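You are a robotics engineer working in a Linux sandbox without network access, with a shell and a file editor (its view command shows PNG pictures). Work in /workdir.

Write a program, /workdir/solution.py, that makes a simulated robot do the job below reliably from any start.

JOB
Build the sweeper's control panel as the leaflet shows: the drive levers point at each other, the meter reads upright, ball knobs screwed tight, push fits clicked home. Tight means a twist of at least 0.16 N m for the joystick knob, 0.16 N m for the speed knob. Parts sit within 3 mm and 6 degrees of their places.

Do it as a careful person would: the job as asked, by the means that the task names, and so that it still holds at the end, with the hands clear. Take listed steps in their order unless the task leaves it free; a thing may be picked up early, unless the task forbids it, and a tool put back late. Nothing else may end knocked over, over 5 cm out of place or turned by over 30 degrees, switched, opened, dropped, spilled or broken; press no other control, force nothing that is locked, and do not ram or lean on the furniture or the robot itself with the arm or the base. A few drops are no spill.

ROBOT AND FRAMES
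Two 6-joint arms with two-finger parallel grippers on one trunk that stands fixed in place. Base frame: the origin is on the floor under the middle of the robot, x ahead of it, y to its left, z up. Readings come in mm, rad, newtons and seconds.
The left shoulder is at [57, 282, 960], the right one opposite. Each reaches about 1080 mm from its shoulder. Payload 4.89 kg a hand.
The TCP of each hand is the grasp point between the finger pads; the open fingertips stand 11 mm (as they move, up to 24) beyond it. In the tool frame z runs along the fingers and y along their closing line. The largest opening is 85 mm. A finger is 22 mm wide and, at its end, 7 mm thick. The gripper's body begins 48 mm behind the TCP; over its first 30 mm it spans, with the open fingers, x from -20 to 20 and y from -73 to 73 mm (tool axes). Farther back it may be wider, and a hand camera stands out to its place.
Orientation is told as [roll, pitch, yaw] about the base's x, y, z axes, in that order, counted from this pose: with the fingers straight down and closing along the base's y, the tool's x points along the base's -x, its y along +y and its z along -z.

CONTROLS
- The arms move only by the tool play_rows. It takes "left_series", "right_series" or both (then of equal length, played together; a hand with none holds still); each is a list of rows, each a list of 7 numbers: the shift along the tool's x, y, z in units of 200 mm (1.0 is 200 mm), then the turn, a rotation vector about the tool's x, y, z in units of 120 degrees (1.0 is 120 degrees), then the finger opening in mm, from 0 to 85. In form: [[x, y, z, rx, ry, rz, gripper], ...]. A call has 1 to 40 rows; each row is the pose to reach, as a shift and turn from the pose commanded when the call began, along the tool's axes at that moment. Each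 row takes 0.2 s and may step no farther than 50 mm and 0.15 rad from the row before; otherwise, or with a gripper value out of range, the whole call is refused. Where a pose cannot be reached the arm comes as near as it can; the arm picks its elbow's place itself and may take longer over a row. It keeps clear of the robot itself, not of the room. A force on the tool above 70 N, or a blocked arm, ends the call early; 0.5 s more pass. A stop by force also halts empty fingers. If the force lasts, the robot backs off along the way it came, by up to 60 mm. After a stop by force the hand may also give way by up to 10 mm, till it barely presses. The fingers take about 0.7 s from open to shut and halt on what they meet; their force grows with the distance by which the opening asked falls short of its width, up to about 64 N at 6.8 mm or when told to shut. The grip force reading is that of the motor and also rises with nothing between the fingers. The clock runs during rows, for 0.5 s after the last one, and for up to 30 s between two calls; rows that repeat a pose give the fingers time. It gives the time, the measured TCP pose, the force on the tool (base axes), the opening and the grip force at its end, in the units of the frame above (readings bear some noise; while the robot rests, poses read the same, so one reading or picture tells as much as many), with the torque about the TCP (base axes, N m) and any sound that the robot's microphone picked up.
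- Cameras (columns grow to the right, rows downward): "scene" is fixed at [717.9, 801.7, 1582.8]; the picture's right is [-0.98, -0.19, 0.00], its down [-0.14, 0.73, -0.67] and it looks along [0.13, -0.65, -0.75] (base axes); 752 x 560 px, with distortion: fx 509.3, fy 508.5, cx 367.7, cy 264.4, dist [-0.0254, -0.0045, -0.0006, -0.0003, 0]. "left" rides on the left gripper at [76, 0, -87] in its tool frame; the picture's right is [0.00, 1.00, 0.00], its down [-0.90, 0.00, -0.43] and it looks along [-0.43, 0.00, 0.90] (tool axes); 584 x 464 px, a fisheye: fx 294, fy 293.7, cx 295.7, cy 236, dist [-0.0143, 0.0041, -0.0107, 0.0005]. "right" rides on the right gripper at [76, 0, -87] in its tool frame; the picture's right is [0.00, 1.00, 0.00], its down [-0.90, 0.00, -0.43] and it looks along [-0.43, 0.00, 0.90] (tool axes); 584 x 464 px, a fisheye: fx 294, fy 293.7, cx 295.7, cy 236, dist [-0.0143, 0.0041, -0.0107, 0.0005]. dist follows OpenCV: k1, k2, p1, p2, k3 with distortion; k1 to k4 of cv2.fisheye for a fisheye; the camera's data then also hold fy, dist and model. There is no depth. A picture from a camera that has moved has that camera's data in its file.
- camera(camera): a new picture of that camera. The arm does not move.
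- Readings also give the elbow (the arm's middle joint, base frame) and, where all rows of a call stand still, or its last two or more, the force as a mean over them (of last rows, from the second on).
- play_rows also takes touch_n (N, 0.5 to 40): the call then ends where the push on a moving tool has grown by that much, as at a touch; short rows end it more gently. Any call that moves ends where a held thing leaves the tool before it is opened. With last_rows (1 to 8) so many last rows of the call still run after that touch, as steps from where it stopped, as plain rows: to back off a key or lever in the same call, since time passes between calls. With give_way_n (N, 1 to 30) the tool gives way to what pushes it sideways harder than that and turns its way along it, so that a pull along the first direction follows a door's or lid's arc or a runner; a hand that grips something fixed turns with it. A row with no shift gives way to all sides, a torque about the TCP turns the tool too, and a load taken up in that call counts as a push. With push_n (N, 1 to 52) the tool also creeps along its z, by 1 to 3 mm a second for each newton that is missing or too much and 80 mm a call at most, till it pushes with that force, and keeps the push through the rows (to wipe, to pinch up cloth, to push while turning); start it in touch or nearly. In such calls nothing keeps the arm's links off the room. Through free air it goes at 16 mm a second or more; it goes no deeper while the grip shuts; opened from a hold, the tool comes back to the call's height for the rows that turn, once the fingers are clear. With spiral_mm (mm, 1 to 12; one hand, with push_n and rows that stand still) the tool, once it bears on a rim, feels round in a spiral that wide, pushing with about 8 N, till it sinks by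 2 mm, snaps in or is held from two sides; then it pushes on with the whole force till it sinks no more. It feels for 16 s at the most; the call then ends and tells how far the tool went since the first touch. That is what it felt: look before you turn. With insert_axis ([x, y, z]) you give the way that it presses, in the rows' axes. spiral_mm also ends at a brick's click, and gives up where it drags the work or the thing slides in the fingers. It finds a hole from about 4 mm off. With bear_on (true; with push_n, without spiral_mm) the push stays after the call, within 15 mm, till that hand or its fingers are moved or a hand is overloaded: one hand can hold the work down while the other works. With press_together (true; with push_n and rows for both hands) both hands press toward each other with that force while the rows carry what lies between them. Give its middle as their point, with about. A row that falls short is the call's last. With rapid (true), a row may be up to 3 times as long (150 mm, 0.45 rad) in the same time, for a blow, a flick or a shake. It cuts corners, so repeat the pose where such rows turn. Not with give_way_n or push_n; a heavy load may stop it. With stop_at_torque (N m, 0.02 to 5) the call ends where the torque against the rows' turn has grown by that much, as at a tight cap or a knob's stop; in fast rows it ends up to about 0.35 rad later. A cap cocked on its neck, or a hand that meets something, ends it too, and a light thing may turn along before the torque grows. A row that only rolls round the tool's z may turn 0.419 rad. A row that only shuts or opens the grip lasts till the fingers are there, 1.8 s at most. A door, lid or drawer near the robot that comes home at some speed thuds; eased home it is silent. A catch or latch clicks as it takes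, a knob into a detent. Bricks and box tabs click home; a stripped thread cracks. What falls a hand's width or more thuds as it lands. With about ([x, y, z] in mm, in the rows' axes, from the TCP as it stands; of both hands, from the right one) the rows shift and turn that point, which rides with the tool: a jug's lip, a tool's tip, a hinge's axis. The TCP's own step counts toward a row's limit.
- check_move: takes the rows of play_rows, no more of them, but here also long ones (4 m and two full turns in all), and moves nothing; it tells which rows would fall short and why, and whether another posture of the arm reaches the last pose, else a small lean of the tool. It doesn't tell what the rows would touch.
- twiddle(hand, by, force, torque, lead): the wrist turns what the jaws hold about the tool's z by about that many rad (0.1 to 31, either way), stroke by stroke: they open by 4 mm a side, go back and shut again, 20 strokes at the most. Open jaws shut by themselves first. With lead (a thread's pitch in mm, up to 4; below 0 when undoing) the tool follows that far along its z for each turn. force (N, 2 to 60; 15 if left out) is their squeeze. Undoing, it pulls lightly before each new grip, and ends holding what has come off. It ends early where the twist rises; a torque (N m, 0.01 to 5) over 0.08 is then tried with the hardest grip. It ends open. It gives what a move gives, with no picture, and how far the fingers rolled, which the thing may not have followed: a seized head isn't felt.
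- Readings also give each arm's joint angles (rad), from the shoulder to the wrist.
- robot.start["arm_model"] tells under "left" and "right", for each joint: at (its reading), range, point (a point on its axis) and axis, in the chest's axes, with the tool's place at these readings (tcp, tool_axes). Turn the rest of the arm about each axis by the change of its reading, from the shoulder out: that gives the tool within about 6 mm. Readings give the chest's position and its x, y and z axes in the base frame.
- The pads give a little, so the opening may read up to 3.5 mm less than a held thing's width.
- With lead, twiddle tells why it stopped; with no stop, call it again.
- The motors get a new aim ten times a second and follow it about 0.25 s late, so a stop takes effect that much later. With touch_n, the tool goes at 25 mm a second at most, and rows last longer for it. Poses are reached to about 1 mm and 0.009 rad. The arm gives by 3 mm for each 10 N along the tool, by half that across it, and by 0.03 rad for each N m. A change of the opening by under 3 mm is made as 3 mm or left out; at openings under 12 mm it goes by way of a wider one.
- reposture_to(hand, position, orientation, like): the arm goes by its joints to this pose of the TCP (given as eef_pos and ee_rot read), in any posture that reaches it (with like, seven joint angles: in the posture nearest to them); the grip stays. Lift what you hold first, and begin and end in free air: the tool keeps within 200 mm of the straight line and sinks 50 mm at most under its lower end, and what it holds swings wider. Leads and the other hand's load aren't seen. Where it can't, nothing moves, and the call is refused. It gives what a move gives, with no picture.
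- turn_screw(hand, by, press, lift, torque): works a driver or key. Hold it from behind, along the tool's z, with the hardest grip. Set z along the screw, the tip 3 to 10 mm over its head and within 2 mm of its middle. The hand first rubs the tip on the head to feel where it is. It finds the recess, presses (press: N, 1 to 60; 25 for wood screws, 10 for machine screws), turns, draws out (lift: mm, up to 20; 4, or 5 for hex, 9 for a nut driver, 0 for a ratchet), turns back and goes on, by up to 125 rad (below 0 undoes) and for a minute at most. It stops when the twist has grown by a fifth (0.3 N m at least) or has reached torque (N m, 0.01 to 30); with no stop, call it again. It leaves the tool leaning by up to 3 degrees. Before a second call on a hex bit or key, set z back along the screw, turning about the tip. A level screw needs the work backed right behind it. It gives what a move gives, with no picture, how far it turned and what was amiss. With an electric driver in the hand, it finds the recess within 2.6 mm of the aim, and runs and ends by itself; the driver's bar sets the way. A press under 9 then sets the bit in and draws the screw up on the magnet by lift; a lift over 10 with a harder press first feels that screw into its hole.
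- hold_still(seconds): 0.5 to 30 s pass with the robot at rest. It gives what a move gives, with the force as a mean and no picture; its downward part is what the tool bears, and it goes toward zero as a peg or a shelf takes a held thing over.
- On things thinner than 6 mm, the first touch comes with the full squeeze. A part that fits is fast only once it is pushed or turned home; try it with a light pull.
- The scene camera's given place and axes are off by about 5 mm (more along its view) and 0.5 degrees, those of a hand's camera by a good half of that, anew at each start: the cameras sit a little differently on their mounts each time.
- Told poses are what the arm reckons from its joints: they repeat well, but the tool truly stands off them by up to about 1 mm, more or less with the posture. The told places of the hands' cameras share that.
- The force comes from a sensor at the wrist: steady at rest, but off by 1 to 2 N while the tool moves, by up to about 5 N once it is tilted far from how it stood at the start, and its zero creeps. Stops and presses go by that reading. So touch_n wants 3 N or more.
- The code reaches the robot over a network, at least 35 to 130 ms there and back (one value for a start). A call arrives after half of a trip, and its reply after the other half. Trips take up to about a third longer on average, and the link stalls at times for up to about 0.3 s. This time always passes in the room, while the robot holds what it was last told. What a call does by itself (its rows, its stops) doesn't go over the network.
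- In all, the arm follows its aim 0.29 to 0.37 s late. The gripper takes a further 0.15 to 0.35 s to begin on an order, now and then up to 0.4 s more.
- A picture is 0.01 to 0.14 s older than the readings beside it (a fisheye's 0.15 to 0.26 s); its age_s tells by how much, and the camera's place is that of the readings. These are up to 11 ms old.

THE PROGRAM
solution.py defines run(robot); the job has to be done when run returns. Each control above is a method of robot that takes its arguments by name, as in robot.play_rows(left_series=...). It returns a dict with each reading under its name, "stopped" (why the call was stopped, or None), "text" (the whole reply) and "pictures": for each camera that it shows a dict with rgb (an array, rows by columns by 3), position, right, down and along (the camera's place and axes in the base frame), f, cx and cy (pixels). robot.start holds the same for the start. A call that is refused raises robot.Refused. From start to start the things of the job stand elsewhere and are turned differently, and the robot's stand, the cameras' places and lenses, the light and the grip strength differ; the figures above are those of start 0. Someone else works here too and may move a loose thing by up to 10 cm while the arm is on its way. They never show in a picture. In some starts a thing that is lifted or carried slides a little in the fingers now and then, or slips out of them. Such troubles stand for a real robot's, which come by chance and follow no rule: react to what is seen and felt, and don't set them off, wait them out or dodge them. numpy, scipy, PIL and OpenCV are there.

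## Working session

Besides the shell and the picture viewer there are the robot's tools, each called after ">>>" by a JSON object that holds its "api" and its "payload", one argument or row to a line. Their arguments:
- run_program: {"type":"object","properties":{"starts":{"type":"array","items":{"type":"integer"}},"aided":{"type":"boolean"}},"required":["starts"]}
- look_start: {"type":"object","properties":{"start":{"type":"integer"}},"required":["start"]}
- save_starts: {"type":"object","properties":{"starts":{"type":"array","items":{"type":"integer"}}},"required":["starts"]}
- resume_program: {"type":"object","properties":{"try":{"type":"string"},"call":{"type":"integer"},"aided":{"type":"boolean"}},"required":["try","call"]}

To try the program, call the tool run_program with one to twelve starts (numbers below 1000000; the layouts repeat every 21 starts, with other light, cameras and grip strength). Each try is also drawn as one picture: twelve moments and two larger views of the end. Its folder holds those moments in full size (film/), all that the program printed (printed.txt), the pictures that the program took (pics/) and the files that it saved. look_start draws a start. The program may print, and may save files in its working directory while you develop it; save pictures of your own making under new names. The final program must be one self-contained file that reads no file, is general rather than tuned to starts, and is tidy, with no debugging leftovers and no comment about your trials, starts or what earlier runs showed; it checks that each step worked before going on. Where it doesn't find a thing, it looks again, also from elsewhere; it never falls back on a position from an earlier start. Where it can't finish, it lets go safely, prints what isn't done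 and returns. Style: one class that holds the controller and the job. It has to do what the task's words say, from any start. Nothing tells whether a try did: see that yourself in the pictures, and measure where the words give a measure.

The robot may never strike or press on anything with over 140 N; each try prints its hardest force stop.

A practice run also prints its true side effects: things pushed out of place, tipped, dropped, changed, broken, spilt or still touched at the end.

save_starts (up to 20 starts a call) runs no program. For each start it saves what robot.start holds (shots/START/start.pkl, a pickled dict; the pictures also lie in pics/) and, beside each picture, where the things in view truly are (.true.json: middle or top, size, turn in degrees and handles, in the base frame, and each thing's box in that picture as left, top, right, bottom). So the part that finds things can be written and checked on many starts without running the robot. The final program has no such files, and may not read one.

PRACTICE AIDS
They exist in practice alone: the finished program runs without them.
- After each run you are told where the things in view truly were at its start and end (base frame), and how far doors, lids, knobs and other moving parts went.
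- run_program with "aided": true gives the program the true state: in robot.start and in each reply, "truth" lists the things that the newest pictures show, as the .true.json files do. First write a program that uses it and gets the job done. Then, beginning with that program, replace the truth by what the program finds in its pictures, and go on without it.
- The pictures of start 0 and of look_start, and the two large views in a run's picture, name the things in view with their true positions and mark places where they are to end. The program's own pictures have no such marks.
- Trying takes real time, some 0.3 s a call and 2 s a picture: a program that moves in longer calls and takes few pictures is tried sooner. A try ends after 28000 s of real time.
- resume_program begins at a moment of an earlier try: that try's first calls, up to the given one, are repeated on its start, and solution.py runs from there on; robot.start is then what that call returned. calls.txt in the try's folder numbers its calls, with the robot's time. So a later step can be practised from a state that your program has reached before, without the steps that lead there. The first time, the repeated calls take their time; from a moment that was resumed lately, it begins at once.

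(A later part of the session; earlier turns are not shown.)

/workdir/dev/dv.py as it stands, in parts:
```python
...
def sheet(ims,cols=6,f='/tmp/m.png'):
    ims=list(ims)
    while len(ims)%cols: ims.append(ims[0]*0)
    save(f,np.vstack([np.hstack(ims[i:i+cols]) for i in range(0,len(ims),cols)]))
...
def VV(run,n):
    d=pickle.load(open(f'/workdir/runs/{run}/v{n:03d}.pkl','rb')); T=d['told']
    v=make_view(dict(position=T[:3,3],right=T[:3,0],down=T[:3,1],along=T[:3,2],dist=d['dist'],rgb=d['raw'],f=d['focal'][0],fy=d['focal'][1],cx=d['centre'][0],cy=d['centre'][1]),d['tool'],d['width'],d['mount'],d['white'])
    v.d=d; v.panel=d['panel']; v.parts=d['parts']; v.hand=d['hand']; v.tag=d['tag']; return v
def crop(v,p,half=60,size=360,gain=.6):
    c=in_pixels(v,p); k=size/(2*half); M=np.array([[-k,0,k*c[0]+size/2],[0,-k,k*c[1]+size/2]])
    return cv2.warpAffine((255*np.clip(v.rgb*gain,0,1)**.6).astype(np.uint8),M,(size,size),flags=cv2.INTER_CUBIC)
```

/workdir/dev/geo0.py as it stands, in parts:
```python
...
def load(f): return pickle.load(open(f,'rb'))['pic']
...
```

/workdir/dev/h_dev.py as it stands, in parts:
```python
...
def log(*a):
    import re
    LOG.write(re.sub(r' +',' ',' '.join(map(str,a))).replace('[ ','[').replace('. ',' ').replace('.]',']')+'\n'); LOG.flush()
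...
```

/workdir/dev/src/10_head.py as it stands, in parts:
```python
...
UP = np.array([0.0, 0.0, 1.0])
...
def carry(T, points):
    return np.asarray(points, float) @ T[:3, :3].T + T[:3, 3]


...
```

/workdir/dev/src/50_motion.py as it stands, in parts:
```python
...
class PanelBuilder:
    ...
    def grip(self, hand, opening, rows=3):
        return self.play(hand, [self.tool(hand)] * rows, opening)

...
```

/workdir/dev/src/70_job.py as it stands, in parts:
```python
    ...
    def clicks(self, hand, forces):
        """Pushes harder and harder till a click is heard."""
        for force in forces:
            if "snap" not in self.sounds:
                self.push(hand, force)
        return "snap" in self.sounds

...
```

>>> {"api": "run_program", "payload": {
  "starts": [37,38,39,40,41,42,43,44,45,46,47,48]
}}

```text
start 37: the program ran to its end; ended at 1401 s after 454 calls; force stops 0; side effects: none; picture: runs/013_start37/film.png
truly, at the start (base frame, mm): control panel middle [791.0, 2.0, 819.0], turned -91.0 degrees; drive lever middle [880.0, 441.0, 835.0], turned -82.0 degrees; lever seal middle [790.0, 480.0, 755.0], turned -86.0 degrees; drive lever middle [940.0, 449.0, 835.0], turned -82.0 degrees; lever seal middle [778.0, 334.0, 755.0], turned -96.0 degrees; joystick boot middle [835.0, -537.0, 769.0], turned -96.0 degrees; grab bar middle [1114.0, -225.0, 822.0], turned -112.0 degrees; grab bar middle [1049.0, -199.0, 822.0], turned -112.0 degrees; hand rest middle [1000.0, 447.0, 812.0], turned -82.0 degrees; battery meter middle [709.0, 514.0, 767.0], turned -81.0 degrees; light switch middle [718.0, 398.0, 768.0], turned -100.0 degrees; horn button middle [685.0, -351.0, 766.0], turned -100.0 degrees; key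 switch middle [707.0, -430.0, 766.0], turned -99.0 degrees; ignition key middle [699.0, -511.0, 775.0], turned -75.0 degrees; power outlet middle [772.0, -360.0, 765.0], turned -112.0 degrees; outlet cover middle [779.0, -452.0, 760.0], turned -122.0 degrees
truly, at the end (base frame, mm): control panel middle [791.0, 2.0, 819.0], turned -91.0 degrees; drive lever middle [790.0, -38.0, 842.0], turned 89.0 degrees; lever seal middle [788.0, -97.0, 795.0], turned -91.0 degrees; drive lever middle [793.0, 113.0, 842.0], turned -91.0 degrees; lever seal middle [795.0, 172.0, 795.0], turned -92.0 degrees; joystick boot middle [777.0, -198.0, 809.0], turned -80.0 degrees; grab bar middle [707.0, 39.0, 828.0], turned -91.0 degrees; grab bar middle [877.0, 36.0, 828.0], turned -91.0 degrees; hand rest middle [702.0, -196.0, 819.0], turned -91.0 degrees; battery meter middle [871.0, 241.0, 783.0], turned -91.0 degrees; light switch middle [791.0, 247.0, 787.0], turned -91.0 degrees; horn button middle [748.0, -32.0, 789.0], turned -72.0 degrees; key switch middle [750.0, 38.0, 784.0], turned -93.0 degrees; ignition key middle [750.0, 37.0, 806.0], turned -91.0 degrees; power outlet middle [751.0, 108.0, 784.0], turned -83.0 degrees; outlet cover middle [751.0, 108.0, 800.0], turned -79.0 degrees
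light:p33p50Tp40p56NOTFAST meter:p33p50! horn:p33p50Tp40p56! lock:<it is not where it was>p33! outlet:p33p50Tp40p56! key:spp33p50T! cover:p33p50Tp40p56! boot:<it slipped out of the fingers><it is not to be found> seal:sp seal:sp speed: joystick: brake:spp33p50Tp40p56! broom:p33p50Tp40p56NOTFAST lever: lever:sp rest:! bar:spspp33p50Tp40! bar:spp33!

start 38: the program ran to its end; ended at 1220 s after 403 calls; force stops 0; side effects: none; picture: runs/013_start38/film.png
truly, at the start (base frame, mm): control panel middle [811.0, 7.0, 819.0], turned -88.0 degrees; drive lever middle [889.0, 456.0, 835.0], turned -72.0 degrees; lever seal middle [758.0, 465.0, 755.0], turned -108.0 degrees; drive lever middle [946.0, 475.0, 835.0], turned -72.0 degrees; lever seal middle [774.0, 366.0, 755.0], turned -77.0 degrees; joystick boot middle [819.0, -503.0, 769.0], turned -87.0 degrees; grab bar middle [1073.0, -205.0, 822.0], turned -85.0 degrees; grab bar middle [1004.0, -211.0, 822.0], turned -85.0 degrees; hand rest middle [1006.0, 483.0, 812.0], turned -72.0 degrees; battery meter middle [664.0, 513.0, 767.0], turned -73.0 degrees; light switch middle [658.0, 363.0, 768.0], turned -101.0 degrees; horn button middle [657.0, -316.0, 766.0], turned -92.0 degrees; key switch middle [659.0, -436.0, 766.0], turned -97.0 degrees; ignition key middle [716.0, -503.0, 775.0], turned -68.0 degrees; power outlet middle [777.0, -370.0, 765.0], turned -82.0 degrees; outlet cover middle [791.0, -425.0, 760.0], turned -96.0 degrees
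truly, at the end (base frame, mm): control panel middle [811.0, 7.0, 819.0], turned -88.0 degrees; drive lever middle [812.0, -33.0, 842.0], turned 92.0 degrees; lever seal middle [805.0, 177.0, 795.0], turned -88.0 degrees; drive lever middle [808.0, 118.0, 842.0], turned -88.0 degrees; lever seal middle [815.0, -93.0, 795.0], turned -88.0 degrees; joystick boot middle [807.0, -193.0, 809.0], turned -74.0 degrees; grab bar middle [725.0, 39.0, 828.0], turned -88.0 degrees; grab bar middle [895.0, 45.0, 828.0], turned -88.0 degrees; hand rest middle [733.0, -195.0, 819.0], turned -88.0 degrees; battery meter middle [878.0, 250.0, 783.0], turned -88.0 degrees; light switch middle [798.0, 252.0, 786.0], turned -88.0 degrees; horn button middle [770.0, -29.0, 789.0], turned -75.0 degrees; key switch middle [768.0, 41.0, 784.0], turned -89.0 degrees; ignition key middle [768.0, 40.0, 806.0], turned -89.0 degrees; power outlet middle [766.0, 111.0, 784.0], turned -51.0 degrees; outlet cover middle [766.0, 111.0, 800.0], turned -49.0 degrees
light:<it is not where it was>p33p50! meter:p33p50Tp40p56! horn:p33! lock:p33! outlet:p33p50Tp40p56! key:sp! cover:p33p50! boot:DROP<it slipped out of the fingers><it is not to be found> seal:sp seal:sp speed: joystick: brake:spp33p50! broom:p33p50Tp40p56NOTFAST lever: lever: rest:p33! bar:p33p50Tp40p56! bar:p33p50!

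start 39: the program ran to its end; ended at 1359 s after 447 calls; force stops 1, the hardest at 70 N; side effects: none; picture: runs/013_start39/film.png
truly, at the start (base frame, mm): control panel middle [830.0, 32.0, 819.0], turned -89.0 degrees; drive lever middle [911.0, 486.0, 835.0], turned -99.0 degrees; lever seal middle [821.0, 514.0, 755.0], turned -81.0 degrees; drive lever middle [970.0, 477.0, 835.0], turned -99.0 degrees; lever seal middle [812.0, 376.0, 755.0], turned -96.0 degrees; joystick boot middle [791.0, -553.0, 769.0], turned -83.0 degrees; grab bar middle [1115.0, -196.0, 822.0], turned -103.0 degrees; grab bar middle [1047.0, -181.0, 822.0], turned -103.0 degrees; hand rest middle [1028.0, 457.0, 812.0], turned -99.0 degrees; battery meter middle [675.0, 491.0, 767.0], turned -69.0 degrees; light switch middle [711.0, 405.0, 768.0], turned -76.0 degrees; horn button middle [690.0, -377.0, 766.0], turned -62.0 degrees; key switch middle [716.0, -431.0, 766.0], turned -103.0 degrees; ignition key middle [683.0, -524.0, 775.0], turned -112.0 degrees; power outlet middle [825.0, -348.0, 765.0], turned -92.0 degrees; outlet cover middle [763.0, -333.0, 760.0], turned -55.0 degrees
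truly, at the end (base frame, mm): control panel middle [830.0, 32.0, 819.0], turned -89.0 degrees; drive lever middle [830.0, -9.0, 842.0], turned 91.0 degrees; lever seal middle [818.0, 514.0, 755.0], turned -80.0 degrees; drive lever middle [828.0, 143.0, 842.0], turned -89.0 degrees; lever seal middle [828.0, 202.0, 795.0], turned -89.0 degrees; joystick boot middle [824.0, -168.0, 809.0], turned -36.0 degrees; grab bar middle [745.0, 66.0, 828.0], turned -89.0 degrees; grab bar middle [915.0, 68.0, 828.0], turned -89.0 degrees; hand rest middle [748.0, -169.0, 819.0], turned -89.0 degrees; battery meter middle [901.0, 273.0, 783.0], turned -89.0 degrees; light switch middle [821.0, 277.0, 787.0], turned -89.0 degrees; horn button middle [789.0, -4.0, 790.0], turned -30.0 degrees; key switch middle [788.0, 66.0, 784.0], turned -90.0 degrees; ignition key middle [788.0, 66.0, 806.0], turned -90.0 degrees; power outlet middle [787.0, 137.0, 785.0], turned -62.0 degrees; outlet cover middle [787.0, 137.0, 802.0], turned -25.0 degrees
light:p33p50Tp40p56NOTFAST meter:p33p50Tp40p56! horn:p33p50Tp40p56NOTFAST lock:! outlet:p33p50Tp40p56NOTFAST key:sp! cover:p33p50! boot:70N<the fingers closed to 15 mm on it><the fingers closed to 15 mm on it><it slipped out of the fingers> seal:sp seal:<the left arm did not get through: it fell short><the left arm did not get through: it fell short><the left arm did not get through: it fell short> speed: joystick: brake:sp! broom:p33! lever: lever: rest:p33p50! bar:p33! bar:spspspp33p50!

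start 40: the program ran to its end; ended at 1268 s after 405 calls; force stops 0; side effects: none; picture: runs/013_start40/film.png
truly, at the start (base frame, mm): control panel middle [840.0, 22.0, 819.0], turned -89.0 degrees; drive lever middle [885.0, 485.0, 835.0], turned -77.0 degrees; lever seal middle [788.0, 514.0, 755.0], turned -80.0 degrees; drive lever middle [944.0, 499.0, 835.0], turned -77.0 degrees; lever seal middle [762.0, 417.0, 755.0], turned -80.0 degrees; joystick boot middle [785.0, -550.0, 769.0], turned -71.0 degrees; grab bar middle [1120.0, -243.0, 822.0], turned -97.0 degrees; grab bar middle [1050.0, -233.0, 822.0], turned -97.0 degrees; hand rest middle [1005.0, 502.0, 812.0], turned -77.0 degrees; battery meter middle [668.0, 461.0, 767.0], turned -60.0 degrees; light switch middle [655.0, 303.0, 768.0], turned -108.0 degrees; horn button middle [694.0, -347.0, 766.0], turned -97.0 degrees; key switch middle [639.0, -382.0, 766.0], turned -85.0 degrees; ignition key middle [671.0, -558.0, 775.0], turned -121.0 degrees; power outlet middle [670.0, -252.0, 765.0], turned -81.0 degrees; outlet cover middle [763.0, -477.0, 760.0], turned -72.0 degrees
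truly, at the end (base frame, mm): control panel middle [840.0, 22.0, 819.0], turned -89.0 degrees; drive lever middle [840.0, -19.0, 842.0], turned 91.0 degrees; lever seal middle [842.0, -78.0, 795.0], turned -89.0 degrees; drive lever middle [840.0, 133.0, 845.0], turned -89.0 degrees; lever seal middle [838.0, 193.0, 795.0], turned -89.0 degrees; joystick boot middle [833.0, -178.0, 809.0], turned -32.0 degrees; grab bar middle [755.0, 56.0, 828.0], turned -89.0 degrees; grab bar middle [925.0, 58.0, 828.0], turned -89.0 degrees; hand rest middle [757.0, -179.0, 819.0], turned -89.0 degrees; battery meter middle [912.0, 263.0, 783.0], turned -89.0 degrees; light switch middle [832.0, 267.0, 786.0], turned -89.0 degrees; horn button middle [798.0, -13.0, 789.0], turned -67.0 degrees; key switch middle [798.0, 57.0, 784.0], turned -89.0 degrees; ignition key middle [798.0, 57.0, 806.0], turned -89.0 degrees; power outlet middle [797.0, 127.0, 784.0], turned -51.0 degrees; outlet cover middle [797.0, 127.0, 800.0], turned -26.0 degrees
light:p33p50! meter:p33p50Tp40p56! horn:p33p50Tp40p56!DROP lock:p33! outlet:p33p50! key:! cover:spp33p50Tp40p56! boot:<it slipped out of the fingers><it is not to be found> seal:sp seal: speed: joystick:sp brake:spspp33p50Tp40p56! broom:p33p50! lever:sp lever:spsp rest:p33! bar:! bar:p33p50Tp40!

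start 41: the program ran to its end; ended at 1113 s after 372 calls; force stops 0; side effects: none; picture: runs/013_start41/film.png
truly, at the start (base frame, mm): control panel middle [792.0, -30.0, 819.0], turned -94.0 degrees; drive lever middle [893.0, 457.0, 835.0], turned -97.0 degrees; lever seal middle [784.0, 485.0, 755.0], turned -69.0 degrees; drive lever middle [953.0, 449.0, 835.0], turned -97.0 degrees; lever seal middle [672.0, 371.0, 755.0], turned -115.0 degrees; joystick boot middle [819.0, -522.0, 769.0], turned -86.0 degrees; grab bar middle [1107.0, -232.0, 822.0], turned -89.0 degrees; grab bar middle [1037.0, -234.0, 822.0], turned -89.0 degrees; hand rest middle [1011.0, 432.0, 812.0], turned -97.0 degrees; battery meter middle [685.0, 466.0, 767.0], turned -60.0 degrees; light switch middle [746.0, 303.0, 768.0], turned -74.0 degrees; horn button middle [650.0, -355.0, 766.0], turned -84.0 degrees; key switch middle [701.0, -438.0, 766.0], turned -98.0 degrees; ignition key middle [657.0, -508.0, 775.0], turned -122.0 degrees; power outlet middle [741.0, -381.0, 765.0], turned -87.0 degrees; outlet cover middle [832.0, -433.0, 760.0], turned -109.0 degrees
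truly, at the end (base frame, mm): control panel middle [792.0, -30.0, 819.0], turned -94.0 degrees; drive lever middle [789.0, -70.0, 842.0], turned 86.0 degrees; lever seal middle [786.0, -130.0, 795.0], turned -94.0 degrees; drive lever middle [799.0, 81.0, 842.0], turned -94.0 degrees; lever seal middle [803.0, 140.0, 795.0], turned -94.0 degrees; joystick boot middle [769.0, -228.0, 809.0], turned -84.0 degrees; grab bar middle [709.0, 11.0, 828.0], turned -94.0 degrees; grab bar middle [879.0, 0.0, 828.0], turned -94.0 degrees; hand rest middle [694.0, -224.0, 819.0], turned -94.0 degrees; battery meter middle [883.0, 205.0, 783.0], turned -94.0 degrees; light switch middle [803.0, 215.0, 786.0], turned -94.0 degrees; horn button middle [748.0, -62.0, 789.0], turned -59.0 degrees; key switch middle [752.0, 8.0, 784.0], turned -93.0 degrees; ignition key middle [752.0, 8.0, 805.0], turned -94.0 degrees; power outlet middle [757.0, 78.0, 784.0], turned -47.0 degrees; outlet cover middle [757.0, 78.0, 800.0], turned -68.0 degrees
light:p33p50Tp40p56! meter:p33p50! horn:p33! lock:p33! outlet:p33p50! key:! cover:p33! boot:<it slipped out of the fingers><it is not to be found> seal:sp seal: speed: joystick: brake:spp33p50! broom:p33p50! lever: lever: rest:p33p50! bar:p33! bar:sp!

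start 42: the program ran to its end; ended at 1189 s after 382 calls; force stops 0; side effects: none; picture: runs/013_start42/film.png
truly, at the start (base frame, mm): control panel middle [834.0, 6.0, 819.0], turned -87.0 degrees; drive lever middle [877.0, 469.0, 835.0], turned -85.0 degrees; lever seal middle [762.0, 515.0, 755.0], turned -98.0 degrees; drive lever middle [937.0, 474.0, 835.0], turned -85.0 degrees; lever seal middle [763.0, 425.0, 755.0], turned -114.0 degrees; joystick boot middle [794.0, -563.0, 769.0], turned -81.0 degrees; grab bar middle [1116.0, -186.0, 822.0], turned -86.0 degrees; grab bar middle [1046.0, -191.0, 822.0], turned -86.0 degrees; hand rest middle [998.0, 469.0, 812.0], turned -85.0 degrees; battery meter middle [682.0, 465.0, 767.0], turned -88.0 degrees; light switch middle [652.0, 336.0, 768.0], turned -116.0 degrees; horn button middle [646.0, -353.0, 766.0], turned -73.0 degrees; key switch middle [647.0, -415.0, 766.0], turned -86.0 degrees; ignition key middle [678.0, -514.0, 775.0], turned -70.0 degrees; power outlet middle [814.0, -365.0, 765.0], turned -91.0 degrees; outlet cover middle [798.0, -433.0, 760.0], turned -66.0 degrees
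truly, at the end (base frame, mm): control panel middle [834.0, 5.0, 819.0], turned -87.0 degrees; drive lever middle [836.0, -35.0, 842.0], turned 93.0 degrees; lever seal middle [824.0, 172.0, 796.0], turned -87.0 degrees; drive lever middle [828.0, 116.0, 842.0], turned -87.0 degrees; lever seal middle [840.0, -94.0, 795.0], turned -87.0 degrees; joystick boot middle [836.0, -195.0, 809.0], turned -42.0 degrees; grab bar middle [747.0, 35.0, 828.0], turned -87.0 degrees; grab bar middle [917.0, 45.0, 828.0], turned -87.0 degrees; hand rest middle [761.0, -199.0, 819.0], turned -87.0 degrees; battery meter middle [895.0, 249.0, 783.0], turned -87.0 degrees; light switch middle [815.0, 250.0, 787.0], turned -86.0 degrees; horn button middle [794.0, -32.0, 789.0], turned -55.0 degrees; key switch middle [790.0, 38.0, 784.0], turned -87.0 degrees; ignition key middle [790.0, 37.0, 805.0], turned -87.0 degrees; power outlet middle [786.0, 107.0, 785.0], turned -59.0 degrees; outlet cover middle [786.0, 107.0, 802.0], turned -35.0 degrees
light:p33p50Tp40p56NOTFAST meter:p33! horn:p33p50! lock:p33! outlet:p33p50Tp40p56NOTFAST key:sp! cover:p33! boot: seal:sp seal:sp speed: joystick: brake:spp33p50! broom:p33p50Tp40p56NOTFAST lever:sp lever: rest:p33p50! bar:p33p50! bar:p33p50!

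start 43: the program ran to its end; ended at 1236 s after 405 calls; force stops 1, the hardest at 70 N; side effects: none; picture: runs/013_start43/film.png
truly, at the start (base frame, mm): control panel middle [820.0, 31.0, 819.0], turned -89.0 degrees; drive lever middle [878.0, 460.0, 835.0], turned -96.0 degrees; lever seal middle [786.0, 481.0, 755.0], turned -71.0 degrees; drive lever middle [937.0, 454.0, 835.0], turned -96.0 degrees; lever seal middle [790.0, 379.0, 755.0], turned -118.0 degrees; joystick boot middle [814.0, -551.0, 769.0], turned -108.0 degrees; grab bar middle [1127.0, -213.0, 822.0], turned -93.0 degrees; grab bar middle [1057.0, -209.0, 822.0], turned -93.0 degrees; hand rest middle [996.0, 437.0, 812.0], turned -96.0 degrees; battery meter middle [662.0, 461.0, 767.0], turned -66.0 degrees; light switch middle [697.0, 390.0, 768.0], turned -89.0 degrees; horn button middle [670.0, -339.0, 766.0], turned -101.0 degrees; key switch middle [660.0, -412.0, 766.0], turned -106.0 degrees; ignition key middle [722.0, -544.0, 775.0], turned -94.0 degrees; power outlet middle [797.0, -304.0, 765.0], turned -81.0 degrees; outlet cover middle [736.0, -447.0, 760.0], turned -87.0 degrees
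truly, at the end (base frame, mm): control panel middle [820.0, 31.0, 819.0], turned -89.0 degrees; drive lever middle [821.0, -9.0, 842.0], turned 91.0 degrees; lever seal middle [817.0, 202.0, 795.0], turned -89.0 degrees; drive lever middle [819.0, 142.0, 842.0], turned -89.0 degrees; lever seal middle [822.0, -69.0, 795.0], turned -89.0 degrees; joystick boot middle [814.0, -169.0, 809.0], turned -74.0 degrees; grab bar middle [735.0, 65.0, 828.0], turned -89.0 degrees; grab bar middle [905.0, 68.0, 828.0], turned -89.0 degrees; hand rest middle [739.0, -170.0, 819.0], turned -89.0 degrees; battery meter middle [891.0, 273.0, 783.0], turned -89.0 degrees; light switch middle [811.0, 276.0, 786.0], turned -89.0 degrees; horn button middle [779.0, -4.0, 789.0], turned -85.0 degrees; key switch middle [778.0, 66.0, 784.0], turned -89.0 degrees; ignition key middle [778.0, 66.0, 806.0], turned -90.0 degrees; power outlet middle [776.0, 136.0, 784.0], turned -50.0 degrees; outlet cover middle [776.0, 136.0, 800.0], turned -42.0 degrees
light:p33p50Tp40! meter:p33p50! horn:spp33p50Tp40p56! lock:<it is not where it was>p33! outlet:p33p50Tp40p56! key:! cover:! boot:70NDROP<it slipped out of the fingers><it is not to be found> seal:sp seal:sp speed: joystick:sp brake:p33! broom:p33p50Tp40p56NOTFAST lever: lever: rest:p33p50! bar:p33p50! bar:p33p50!

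start 44: the program ran to its end; ended at 1316 s after 432 calls; force stops 0; side effects: none; picture: runs/013_start44/film.png
truly, at the start (base frame, mm): control panel middle [856.0, 31.0, 819.0], turned -89.0 degrees; drive lever middle [930.0, 466.0, 835.0], turned -89.0 degrees; lever seal middle [793.0, 514.0, 755.0], turned -80.0 degrees; drive lever middle [990.0, 467.0, 835.0], turned -89.0 degrees; lever seal middle [719.0, 391.0, 755.0], turned -115.0 degrees; joystick boot middle [797.0, -527.0, 769.0], turned -77.0 degrees; grab bar middle [1110.0, -246.0, 822.0], turned -92.0 degrees; grab bar middle [1040.0, -244.0, 822.0], turned -92.0 degrees; hand rest middle [1050.0, 457.0, 812.0], turned -89.0 degrees; battery meter middle [700.0, 513.0, 767.0], turned -67.0 degrees; light switch middle [651.0, 302.0, 768.0], turned -109.0 degrees; horn button middle [730.0, -362.0, 766.0], turned -58.0 degrees; key switch middle [642.0, -387.0, 766.0], turned -84.0 degrees; ignition key middle [662.0, -552.0, 775.0], turned -92.0 degrees; power outlet middle [680.0, -272.0, 765.0], turned -66.0 degrees; outlet cover middle [808.0, -405.0, 760.0], turned -126.0 degrees
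truly, at the end (base frame, mm): control panel middle [856.0, 31.0, 819.0], turned -89.0 degrees; drive lever middle [857.0, -9.0, 842.0], turned 91.0 degrees; lever seal middle [858.0, -68.0, 795.0], turned -89.0 degrees; drive lever middle [853.0, 142.0, 842.0], turned -89.0 degrees; lever seal middle [852.0, 202.0, 795.0], turned -89.0 degrees; joystick boot middle [850.0, -169.0, 809.0], turned -43.0 degrees; grab bar middle [770.0, 64.0, 828.0], turned -89.0 degrees; grab bar middle [940.0, 68.0, 828.0], turned -89.0 degrees; hand rest middle [776.0, -171.0, 819.0], turned -89.0 degrees; battery meter middle [925.0, 273.0, 784.0], turned -89.0 degrees; light switch middle [845.0, 276.0, 786.0], turned -88.0 degrees; horn button middle [807.0, -47.0, 804.0], turned 170.0 degrees; key switch middle [813.0, 65.0, 784.0], turned -88.0 degrees; ignition key middle [813.0, 65.0, 806.0], turned -88.0 degrees; power outlet middle [811.0, 135.0, 784.0], turned -34.0 degrees; outlet cover middle [811.0, 135.0, 800.0], turned -80.0 degrees
light:p33p50! meter:p33p50Tp40p56NOTFAST horn:<it is not where it was>p33p50Tp40p56NOTFAST lock:! outlet:p33p50Tp40p56! key:<it is not where it was>! cover:p33p50! boot: seal:sp seal:spspsp speed: joystick: brake:spsp! broom:p33! lever:sp lever: rest:p33p50! bar:p33p50Tp40p56! bar:p33p50Tp40p56!

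start 45: the program ran to its end; ended at 1232 s after 394 calls; force stops 0; side effects: none; picture: runs/013_start45/film.png
truly, at the start (base frame, mm): control panel middle [808.0, 22.0, 819.0], turned -85.0 degrees; drive lever middle [892.0, 499.0, 835.0], turned -88.0 degrees; lever seal middle [811.0, 526.0, 755.0], turned -102.0 degrees; drive lever middle [952.0, 500.0, 835.0], turned -88.0 degrees; lever seal middle [797.0, 375.0, 755.0], turned -81.0 degrees; joystick boot middle [796.0, -531.0, 769.0], turned -59.0 degrees; grab bar middle [1065.0, -219.0, 822.0], turned -89.0 degrees; grab bar middle [995.0, -220.0, 822.0], turned -89.0 degrees; hand rest middle [1012.0, 492.0, 812.0], turned -88.0 degrees; battery meter middle [669.0, 497.0, 767.0], turned -46.0 degrees; light switch middle [697.0, 416.0, 768.0], turned -113.0 degrees; horn button middle [723.0, -328.0, 766.0], turned -113.0 degrees; key switch middle [718.0, -459.0, 766.0], turned -114.0 degrees; ignition key middle [707.0, -535.0, 775.0], turned -108.0 degrees; power outlet middle [777.0, -326.0, 765.0], turned -94.0 degrees; outlet cover middle [887.0, -473.0, 760.0], turned -125.0 degrees
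truly, at the end (base frame, mm): control panel middle [808.0, 22.0, 819.0], turned -85.0 degrees; drive lever middle [812.0, -19.0, 842.0], turned 95.0 degrees; lever seal middle [813.0, -78.0, 800.0], turned -83.0 degrees; drive lever middle [799.0, 132.0, 842.0], turned -85.0 degrees; lever seal middle [794.0, 191.0, 795.0], turned -85.0 degrees; joystick boot middle [815.0, -179.0, 809.0], turned -42.0 degrees; grab bar middle [721.0, 49.0, 828.0], turned -85.0 degrees; grab bar middle [890.0, 64.0, 828.0], turned -85.0 degrees; hand rest middle [740.0, -185.0, 819.0], turned -85.0 degrees; battery meter middle [863.0, 267.0, 783.0], turned -85.0 degrees; light switch middle [782.0, 265.0, 786.0], turned -85.0 degrees; horn button middle [769.0, -17.0, 789.0], turned -93.0 degrees; key switch middle [763.0, 53.0, 784.0], turned -85.0 degrees; ignition key middle [763.0, 53.0, 806.0], turned -85.0 degrees; power outlet middle [757.0, 123.0, 784.0], turned -59.0 degrees; outlet cover middle [757.0, 123.0, 800.0], turned -75.0 degrees
light:p33p50! meter:p33p50Tp40p56! horn:p33p50Tp40p56! lock:p33! outlet:p33p50! key:! cover:spp33p50! boot:<it slipped out of the fingers><it is not to be found> seal:sp seal: speed: joystick: brake:p33p50! broom:p33p50Tp40p56NOTFAST lever: lever: rest:p33! bar:p33p50! bar:p33p50Tp40!

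start 46: the program ran to its end; ended at 1156 s after 383 calls; force stops 0; side effects: none; picture: runs/013_start46/film.png
truly, at the start (base frame, mm): control panel middle [794.0, 19.0, 819.0], turned -83.0 degrees; drive lever middle [915.0, 460.0, 835.0], turned -95.0 degrees; lever seal middle [825.0, 502.0, 755.0], turned -118.0 degrees; drive lever middle [975.0, 455.0, 835.0], turned -95.0 degrees; lever seal middle [830.0, 421.0, 755.0], turned -115.0 degrees; joystick boot middle [783.0, -563.0, 769.0], turned -80.0 degrees; grab bar middle [1116.0, -250.0, 822.0], turned -95.0 degrees; grab bar middle [1046.0, -245.0, 822.0], turned -95.0 degrees; hand rest middle [1033.0, 440.0, 812.0], turned -95.0 degrees; battery meter middle [698.0, 474.0, 767.0], turned -75.0 degrees; light switch middle [708.0, 388.0, 768.0], turned -58.0 degrees; horn button middle [685.0, -371.0, 766.0], turned -117.0 degrees; key switch middle [671.0, -428.0, 766.0], turned -88.0 degrees; ignition key middle [696.0, -548.0, 775.0], turned -74.0 degrees; power outlet middle [773.0, -324.0, 765.0], turned -120.0 degrees; outlet cover middle [758.0, -416.0, 760.0], turned -98.0 degrees
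truly, at the end (base frame, mm): control panel middle [794.0, 19.0, 819.0], turned -83.0 degrees; drive lever middle [798.0, -21.0, 842.0], turned 97.0 degrees; lever seal middle [773.0, 187.0, 795.0], turned -83.0 degrees; drive lever middle [780.0, 129.0, 842.0], turned -83.0 degrees; lever seal middle [805.0, -80.0, 795.0], turned -84.0 degrees; joystick boot middle [807.0, -181.0, 809.0], turned -50.0 degrees; grab bar middle [705.0, 44.0, 828.0], turned -83.0 degrees; grab bar middle [874.0, 64.0, 828.0], turned -83.0 degrees; hand rest middle [733.0, -190.0, 819.0], turned -83.0 degrees; battery meter middle [840.0, 266.0, 783.0], turned -83.0 degrees; light switch middle [760.0, 262.0, 786.0], turned -84.0 degrees; horn button middle [756.0, -21.0, 789.0], turned -95.0 degrees; key switch middle [748.0, 49.0, 784.0], turned -84.0 degrees; ignition key middle [748.0, 49.0, 805.0], turned -83.0 degrees; power outlet middle [740.0, 118.0, 784.0], turned -83.0 degrees; outlet cover middle [740.0, 118.0, 800.0], turned -61.0 degrees
light:p33p50! meter:p33p50Tp40p56! horn:p33! lock:p33! outlet:p33p50Tp40p56! key:! cover:p33! boot:<it slipped out of the fingers><it is not to be found> seal:sp seal:sp speed: joystick: brake:p33! broom:p33p50Tp40p56NOTFAST lever: lever: rest:p33p50! bar:p33p50! bar:p33p50!

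start 47: the program ran to its end; ended at 1214 s after 396 calls; force stops 0; side effects: none; picture: runs/013_start47/film.png
truly, at the start (base frame, mm): control panel middle [811.0, 25.0, 819.0], turned -89.0 degrees; drive lever middle [897.0, 461.0, 835.0], turned -95.0 degrees; lever seal middle [783.0, 504.0, 755.0], turned -104.0 degrees; drive lever middle [957.0, 455.0, 835.0], turned -95.0 degrees; lever seal middle [785.0, 440.0, 755.0], turned -91.0 degrees; joystick boot middle [796.0, -565.0, 769.0], turned -87.0 degrees; grab bar middle [1099.0, -222.0, 822.0], turned -92.0 degrees; grab bar middle [1029.0, -219.0, 822.0], turned -92.0 degrees; hand rest middle [1015.0, 439.0, 812.0], turned -95.0 degrees; battery meter middle [668.0, 512.0, 767.0], turned -95.0 degrees; light switch middle [713.0, 381.0, 768.0], turned -84.0 degrees; horn button middle [662.0, -313.0, 766.0], turned -76.0 degrees; key switch middle [705.0, -447.0, 766.0], turned -108.0 degrees; ignition key middle [702.0, -547.0, 775.0], turned -124.0 degrees; power outlet middle [818.0, -331.0, 765.0], turned -56.0 degrees; outlet cover middle [646.0, -426.0, 760.0], turned -95.0 degrees
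truly, at the end (base frame, mm): control panel middle [811.0, 25.0, 819.0], turned -89.0 degrees; drive lever middle [812.0, -16.0, 842.0], turned 91.0 degrees; lever seal middle [808.0, 195.0, 795.0], turned -89.0 degrees; drive lever middle [809.0, 136.0, 842.0], turned -89.0 degrees; lever seal middle [813.0, -76.0, 795.0], turned -89.0 degrees; joystick boot middle [805.0, -175.0, 809.0], turned -48.0 degrees; grab bar middle [726.0, 58.0, 828.0], turned -89.0 degrees; grab bar middle [896.0, 61.0, 828.0], turned -89.0 degrees; hand rest middle [730.0, -176.0, 819.0], turned -89.0 degrees; battery meter middle [883.0, 266.0, 783.0], turned -89.0 degrees; light switch middle [803.0, 270.0, 786.0], turned -89.0 degrees; horn button middle [770.0, -11.0, 789.0], turned -60.0 degrees; key switch middle [769.0, 59.0, 784.0], turned -90.0 degrees; ignition key middle [769.0, 60.0, 806.0], turned -90.0 degrees; power outlet middle [768.0, 129.0, 784.0], turned -26.0 degrees; outlet cover middle [768.0, 129.0, 800.0], turned -48.0 degrees
light:p33! meter:p33! horn:p33p50! lock:p33! outlet:p33p50Tp40! key:sp! cover:p33! boot:<it slipped out of the fingers><it is not to be found> seal:sp seal: speed:sp joystick:sp brake:p33p50Tp40p56! broom:p33p50! lever: lever:sp rest:! bar:p33! bar:spp33p50Tp40p56!

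start 48: the program ran to its end; ended at 1217 s after 400 calls; force stops 0; side effects: none; picture: runs/013_start48/film.png
truly, at the start (base frame, mm): control panel middle [802.0, 24.0, 819.0], turned -85.0 degrees; drive lever middle [909.0, 490.0, 835.0], turned -105.0 degrees; lever seal middle [800.0, 482.0, 755.0], turned -76.0 degrees; drive lever middle [967.0, 474.0, 835.0], turned -105.0 degrees; lever seal middle [802.0, 402.0, 755.0], turned -131.0 degrees; joystick boot middle [817.0, -563.0, 769.0], turned -65.0 degrees; grab bar middle [1076.0, -214.0, 822.0], turned -90.0 degrees; grab bar middle [1006.0, -215.0, 822.0], turned -90.0 degrees; hand rest middle [1022.0, 449.0, 812.0], turned -105.0 degrees; battery meter middle [674.0, 499.0, 767.0], turned -70.0 degrees; light switch middle [699.0, 413.0, 768.0], turned -66.0 degrees; horn button middle [667.0, -332.0, 766.0], turned -105.0 degrees; key switch middle [666.0, -423.0, 766.0], turned -84.0 degrees; ignition key middle [717.0, -569.0, 775.0], turned -62.0 degrees; power outlet middle [743.0, -320.0, 765.0], turned -113.0 degrees; outlet cover middle [759.0, -387.0, 760.0], turned -63.0 degrees
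truly, at the end (base frame, mm): control panel middle [802.0, 24.0, 819.0], turned -85.0 degrees; drive lever middle [806.0, -16.0, 842.0], turned 95.0 degrees; lever seal middle [786.0, 193.0, 795.0], turned -84.0 degrees; drive lever middle [791.0, 134.0, 842.0], turned -85.0 degrees; lever seal middle [810.0, -76.0, 795.0], turned -84.0 degrees; joystick boot middle [810.0, -177.0, 809.0], turned -40.0 degrees; grab bar middle [714.0, 51.0, 828.0], turned -85.0 degrees; grab bar middle [883.0, 67.0, 828.0], turned -85.0 degrees; hand rest middle [735.0, -183.0, 819.0], turned -85.0 degrees; battery meter middle [855.0, 270.0, 783.0], turned -85.0 degrees; light switch middle [775.0, 268.0, 786.0], turned -84.0 degrees; horn button middle [763.0, -15.0, 789.0], turned -85.0 degrees; key switch middle [757.0, 55.0, 784.0], turned -85.0 degrees; ignition key middle [757.0, 55.0, 805.0], turned -84.0 degrees; power outlet middle [750.0, 125.0, 784.0], turned -78.0 degrees; outlet cover middle [750.0, 125.0, 800.0], turned -28.0 degrees
light:p33p50! meter:p33p50! horn:p33p50! lock:p33! outlet:p33p50Tp40p56! key:spp33p50Tp40! cover:spp33p50! boot: seal:sp seal:sp speed: joystick: brake:p33p50Tp40p56! broom:p33p50Tp40p56NOTFAST lever: lever:sp rest:spp33! bar:p33p50! bar:spp33p50!
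```

```bash
cd /workdir
cat > dev/lg.sh <<'EOF'
#!/bin/bash
# lg.sh run 'step name'
awk -v s="== $2" 'index($0,"== ")==1{p=(index($0,s)==1)} p' /workdir/runs/$1/log.txt | sed -e 's/row [0-9]* (\(left\|right\)): //; s/the \(left\|right\) went/went/' | cut -c1-${3:-170}
EOF
chmod +x dev/lg.sh; for r in 37 39 43 42; do dev/lg.sh 013_start$r 'joystick boot'; done; dev/lg.sh 013_start44 horn; dev/lg.sh 013_start37 broom
```

```text
== joystick boot 202 453
 measure v42 d=[0.1 0.8 0 0 0 0 ] n92 s 0.87 a 0.97 
 inhand v43 d=[-0.1 0.2 0 0.1 -0 -0 ] n81 s 0.33 w 16.8 tilt 0
 [216 482s] play touch=5 [0.3 0.1 64 -0.1 -0.2 -0 ] F [-0.9 0.3 -0.2] w 18.1 g 24.2 touch
 [217 486s] play touch=9 [-0.3 0.1 1.9 0.1 0.1 0.2] F [0.2 -0.1 1.9] w 16.0 g 0.3 touch
 TROUBLE it slipped out of the fingers
 TROUBLE it is not to be found
== joystick boot 179 398
 measure v38 d=[0.1 1.2 0 0 0 0 ] n94 s 0.84 a 1.00 
 [185 411s] play [793.6 -555.2 810.7] F [-0.3 0.1 0.8] w 15.4 g 0.3 the force on the tool passed its limit at 70 N (the readings are from after the stop)
 TROUBLE the fingers closed to 15 mm on it
 measure v39 d=[0.8 2.3 0 0 0 0 ] n102 s 0.84 a 1.00 
 TROUBLE the fingers closed to 15 mm on it
 measure v40 d=[0.3 -0.1 0 0 0 0 ] n94 s 0.84 a 1.00 
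 inhand v41 d=[0.1 -0.3 -0 0.1 -0.1 0 ] n86 s 0.37 w 16.6 tilt 0
 [209 453s] play touch=5 [-0 0.4 64.2 0.1 -0.1 0.1] F [0.2 0.5 -0.4] w 15.4 g 0.0 touch
 TROUBLE it slipped out of the fingers
== joystick boot 186 404
 measure v42 d=[-0.2 0.6 0 0 0 0 ] n88 s 0.87 a 0.99 
 [190 414s] play [814.6 -551.6 810.3] F [-1.9 0.2 4.4] w 16.1 g 4.8 the force on the tool passed its limit at 70 N (the readings are from after the stop)
 inhand v43 d=[-0.2 -0.2 -0.1 0.2 -0 -0 ] n84 s 0.39 w 16.1 tilt 0
 [195 428s] play touch=5 [0.4 0.3 27 0.4 -0.2 -0.1] F [-1.1 -0.2 0.3] w 13.5 g 0.2 the held thing left the tool
 TROUBLE it slipped out of the fingers
 TROUBLE it is not to be found
== joystick boot 159 346
 measure v37 d=[0.4 1.4 0 0 0 0 ] n92 s 0.84 a 1.00 
 inhand v38 d=[-0.3 -0.7 -0.1 -0.2 0.1 0 ] n84 s 0.32 w 16.8 tilt 0
 [172 375s] play touch=5 [-0.1 0.9 63.7 0.3 -0 -0.1] F [0 0.5 -0.7] w 18.8 g 15.5 touch
 [173 378s] play touch=9 [0.5 1.9 1 0.6 -0.1 -0.1] F [0 0.5 0.8] w 18.8 g 16.5 touch
 [174 380s] play touch=8 [0.7 2.2 0.9 0.7 -0.1 -0.1] F [0.2 0.1 1.2] w 18.8 g 17.1 touch
 after v39 d=[-0.1 0.2 1.5 0.2 -0 0 ] n61 s 0.91 
== horn button 76 154
 measure v22 d=[0 0 0 0 0 0] n42 s 0.00 a 0.07 
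 TROUBLE it is not where it was
 measure v26 d=[-0.5 0.3 0 0 0 0 ] n43 s 0.62 a 0.66 
 inhand v27 d=[0.3 0.2 -0.2 0.3 -0.1 -0 ] n67 s 0.71 w 28.3 tilt 1
 [97 198s] play touch=5 [-0.2 -0 0.9 0.1 0.1 0.1] F [0 -0.3 1.1] w 28.3 g 42.4 touch
 [98 200s] play touch=8 [-0.2 0 0.9 0.1 0.1 0.1] F [-0.6 -0.4 0.7] w 28.3 g 42.6 touch
 push 33
 push 50
 after v28 d=[0.3 0.2 0.7 -0.1 0.1 0 ] n42 s 0.82 
 thumb
 [106 217s] play touch=4 [814.1 -4.2 822.8] F [-0.2 -1.1 2 ] w 23.2 g 0.0 touch
 push 40
 push 56
== broom knob 322 1063
 measure v62 d=[-0.1 0.2 0 0 0 0 ] n64 s 0.90 a 1.00 
 inhand v63 d=[0 0.7 -0 -0.4 0.1 0 ] n49 s 0.90 w 31.3 tilt 0
 [332 1085s] play touch=5 [0.3 0.7 1.4 0.3 -0.3 0.2] F [-1.3 -0.1 1 ] w 31.3 g 50.1 touch
 [333 1086s] play touch=8 [0.1 0.7 1.4 0.4 -0.2 0.2] F [-1.2 0.1 1.5] w 31.3 g 50.1 touch
 push 33
 push 50
 after v64 d=[-0.7 0.1 1.5 -0.1 -0 0 ] n74 s 0.89 
 thumb
 [341 1104s] play touch=4 [871.3 -239.3 859 ] F [-0.5 -0.3 1 ] w 11.5 g 0.0 touch
 push 40
 push 56
```

```bash
cd /workdir; dev/lg.sh 013_start42 'left seal'; dev/lg.sh 013_start45 'right seal'; dev/lg.sh 013_start39 'right seal' | head -4;  dev/lg.sh 013_start40 'left drive'; dev/lg.sh 013_start39 'front grab'; for r in runs/013*; do dev/lg.sh $(basename $r) 'left seal' | grep touch=5 | sed -e 's/.*\] w/w/' | tr '\n' ' '; done
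```

```text
== left seal 177 383
 measure v40 d=[0.2 0.5 0 0 0 0.2] n159 s 0.86 a 0.98 
 inhand v41 d=[-0.1 0.3 0.2 0.8 0.2 0.4] n219 s 0.70 w 39.2 tilt 0
 [188 406s] play touch=5 [-0.1 0.2 7.6 -0.2 0.1 -0.1] F [0 -0.3 1.3] w 39.2 g 12.9 touch
 [189 407s] play touch=9 [-0.1 0.3 7.4 -0.2 0.1 -0.1] F [0.3 -0.2 1.4] w 39.2 g 13.0 touch
 [190 414s] play push_=10 spira=4 [1.2 -0.3 -0.2 -0 0.5 0.8] F [-0.4 -0.2 2.7] w 42.0 g 24.7 went: [-0.5, -1.5, -7.4] | sank
 [191 415s] play touch=8 [1.3 -0.2 -0.2 0.1 0.5 0.8] F [0 -0.7 1.3] w 42.0 g 23.7 touch
 after v42 d=[0.5 -0.8 1.1 0 0 0.2] n159 s 0.96 
== right seal 202 437
 measure v46 d=[-0.1 1.5 0 0 0 -0.1] n159 s 0.89 a 0.98 
 inhand v47 d=[0.7 2.5 -4.6 6.7 -0.1 0.1] n217 s 0.76 w 38.8 tilt 0 SLID
 [212 461s] play [-0.1 1.4 12.9 3.5 -0.3 0.2] F [0.8 0.6 -0.6] w 38.8 g 20.1 left hand out of reach, approached as far as the arm can: row 1 (row 1: joint 3 at its end (1
 [213 462s] play touch=5 [-0.7 0.5 8.7 3.1 -0 0.2] F [0.2 1.3 -0.3] w 38.8 g 19.7 left hand out of reach, approached as far as the arm can: row 2 (row 2: joint 3 at its e
 [214 463s] play touch=9 [-1.2 -0.8 3.7 3.1 -0 0.2] F [0 1.1 0.6] w 38.8 g 20.0 touch
 [215 465s] play touch=9 [-0.9 0 3.3 3.4 -0 0.2] F [0.7 0.9 0.2] w 38.8 g 20.1 touch
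 [216 466s] play touch=8 [-0.9 -0.1 3.3 3.4 -0 0.3] F [0.9 1.2 0.2] w 38.8 g 19.7 touch
 after v48 d=[-2.2 -2.9 6 0.8 -0.3 1.3] n250 s 0.60 
== right seal 236 518
 measure v48 d=[-0.1 1.9 0 0 0 0.1] n151 s 0.87 a 0.99 
 inhand v49 d=[0.6 2.6 -4.4 6.9 -0 0.2] n201 s 0.79 w 38.7 tilt 0 SLID
 panel d=[-0 -2 -0] yaw -0.1 n321 s 0.90
== left drive lever 323 1065
 measure v63 d=[0.2 0.1 -0 0 -0.8 0.1] n142 s 0.93 a 0.96 
 inhand v64 d=[-2 0.5 -0.1 0.1 0.8 0.9] n74 s 0.53 w 21.3 tilt 0
 [334 1092s] play touch=5 [-0.5 0.2 33.5 -0 0.1 0.1] F [0.4 0.3 -0.7] w 21.3 g 38.6 touch
 [335 1093s] play touch=9 [-0.5 0.4 33.5 0.1 0.1 0.1] F [0.2 0.3 0.8] w 21.3 g 39.1 touch
 [336 1102s] play push_=10 spira=4 [5.2 0.2 19.5 -0.8 -1.2 0.9] F [0.5 1.5 2.3] w 21.3 g 38.8 went: [1.8, -3.2, -14.2] | sank
 [337 1103s] play touch=9 [5.1 0.4 19.4 -0.7 -1.2 0.7] F [0.8 1.2 1.6] w 21.3 g 38.8 touch
 [338 1112s] play push_=10 spira=6 [5.1 -0.4 4.3 -1.2 -3.1 0.9] F [1.2 2.4 -6.9] w 21.3 g 39.1 went: [0.1, 3.6, -15.0] | sank
 [339 1114s] play touch=8 [5.1 -0.4 3.8 -1.4 -3.1 0.9] F [0 2.7 -0.1] w 21.3 g 38.9 touch
 after v65 d=[-0.1 -0.6 1.9 -1.4 0 -0.1] n126 s 0.89 
== front grab bar 409 1258
 measure v78 d=[-1.4 0 0 0.5 0 -0.2] n279 s 0.84 a 0.98 
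 inhand v79 d=[-1.1 -7.2 1.5 -3.2 0.9 0.9] n241 s 0.64 w 21.1 tilt 50
 [422 1286s] play touch=5 [-2 -0 27.6 0 0.8 -0 ] F [0.6 1.3 -0.8] w 21.1 g 52.2 touch
 [423 1288s] play touch=9 [-1.9 0.4 27.6 0.3 0.7 -0 ] F [1.5 1.4 1.7] w 21.1 g 51.9 touch
 [424 1296s] play push_=10 spira=4 [1.7 -0.7 17.1 -0 3.1 -2.1] F [1.5 2.5 0.3] w 21.1 g 52.0 went: [-2.6, -8.4, -12.6] | sank
 [425 1298s] play touch=9 [1.4 -0.6 17.1 0 3.2 -2 ] F [2.4 2 1.5] w 21.1 g 51.6 touch
 [426 1315s] play push_=10 spira=6 [5.2 5.7 14.3 0.6 1.5 -4.7] F [8.7 -15.7 7.5] w 21.1 g 51.6 went: [2.8, 0.1, -1.1]
 [427 1316s] play touch=9 [5.3 6.3 14.5 0.9 1.5 -4.7] F [2.8 -0.2 2.3] w 21.1 g 52.1 touch
 inhand v80 d=[-4.8 -0.5 2.2 0.9 2 2.6] n238 s 0.62 w 21.1 tilt 53
 [432 1323s] play touch=5 [0.4 0.8 25 0.3 0.2 0 ] F [1.9 0.1 -0.6] w 21.1 g 52.3 touch
 [433 1324s] play touch=9 [1.3 1.3 24 0.4 0.2 0 ] F [2 -0.6 -1.1] w 21.1 g 51.9 touch
 [434 1328s] play push_=10 spira=4 [-1.5 -5.3 1.5 -1.2 1.4 1.8] F [1.1 1.2 2.6] w 21.1 g 52.4 went: [-1.5, 0.3, -23.4] | sank
 [435 1330s] play touch=8 [-1.9 -5.2 1.7 -1.1 1.5 1.9] F [0.9 1.2 2.5] w 21.1 g 51.5 touch
 push 33
 push 50
 [437 1336s] play [-2.5 -4.3 0.3 -0.7 1.5 1.9] F [0.3 1.2 -4.7] w 21.1 g 51.7 heard: snap
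 after v81 d=[0.8 -0.4 -0.5 0.8 0.1 -0 ] n189 s 0.84 
## light:p33p50Tp40p56NOTFAST meter:p33p50Tp40p56! horn:p33p50Tp40p56NOTFAST lock:! outlet:p33p50Tp40p56NOTFAST key:sp! cover:p33p50! boot:70N<the fingers closed to 15 mm
w 54.0 g 13.7 touch w 38.8 g 18.6 touch w 38.7 g 14.6 touch w 39.1 g 16.8 touch w 39.6 g 13.3 touch w 39.2 g 12.9 touch w 38.7 g 18.9 touch w 39.6 g 13.2 touch w 39.1 g 19.4 touch w 39.3 g 17.1 touch w 39.1 g 14.2 touch w 38.8 g 15.2 touch 
```

```bash
cd /workdir/dev; cat > t16.py <<'EOF'
exec(open('/workdir/dev/dv.py').read())
ims=[]
v=VV('013_start44',26); T=[T for n,T,s in v.parts if n=='horn'][0]; ims.append(crop(v,T[:3,3]+UP*15,90,300))
for n in (27,28,29,30): v=VV('013_start44',n); ims.append(crop(v,carry(v.panel,(35,-42,10)),90,300))
def last(run,tag): return max(n for n in range(1,90) if os.path.exists(f'/workdir/runs/{run}/v{n:03d}.pkl') and pickle.load(open(f'/workdir/runs/{run}/v{n:03d}.pkl','rb'))['tag']==tag)
import os
for run,tag,p in [('013_start42','left seal',(-170,0,5)),('013_start45','right seal',(100,0,5)),('013_start40','left drive lever',(-170,0,15))]:
    n=last(run,tag); v=VV(run,n); ims.append(crop(v,carry(v.panel,p),90,300))
sheet(ims,4)
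EOF
python t16.py
```

```text
(no output)
```

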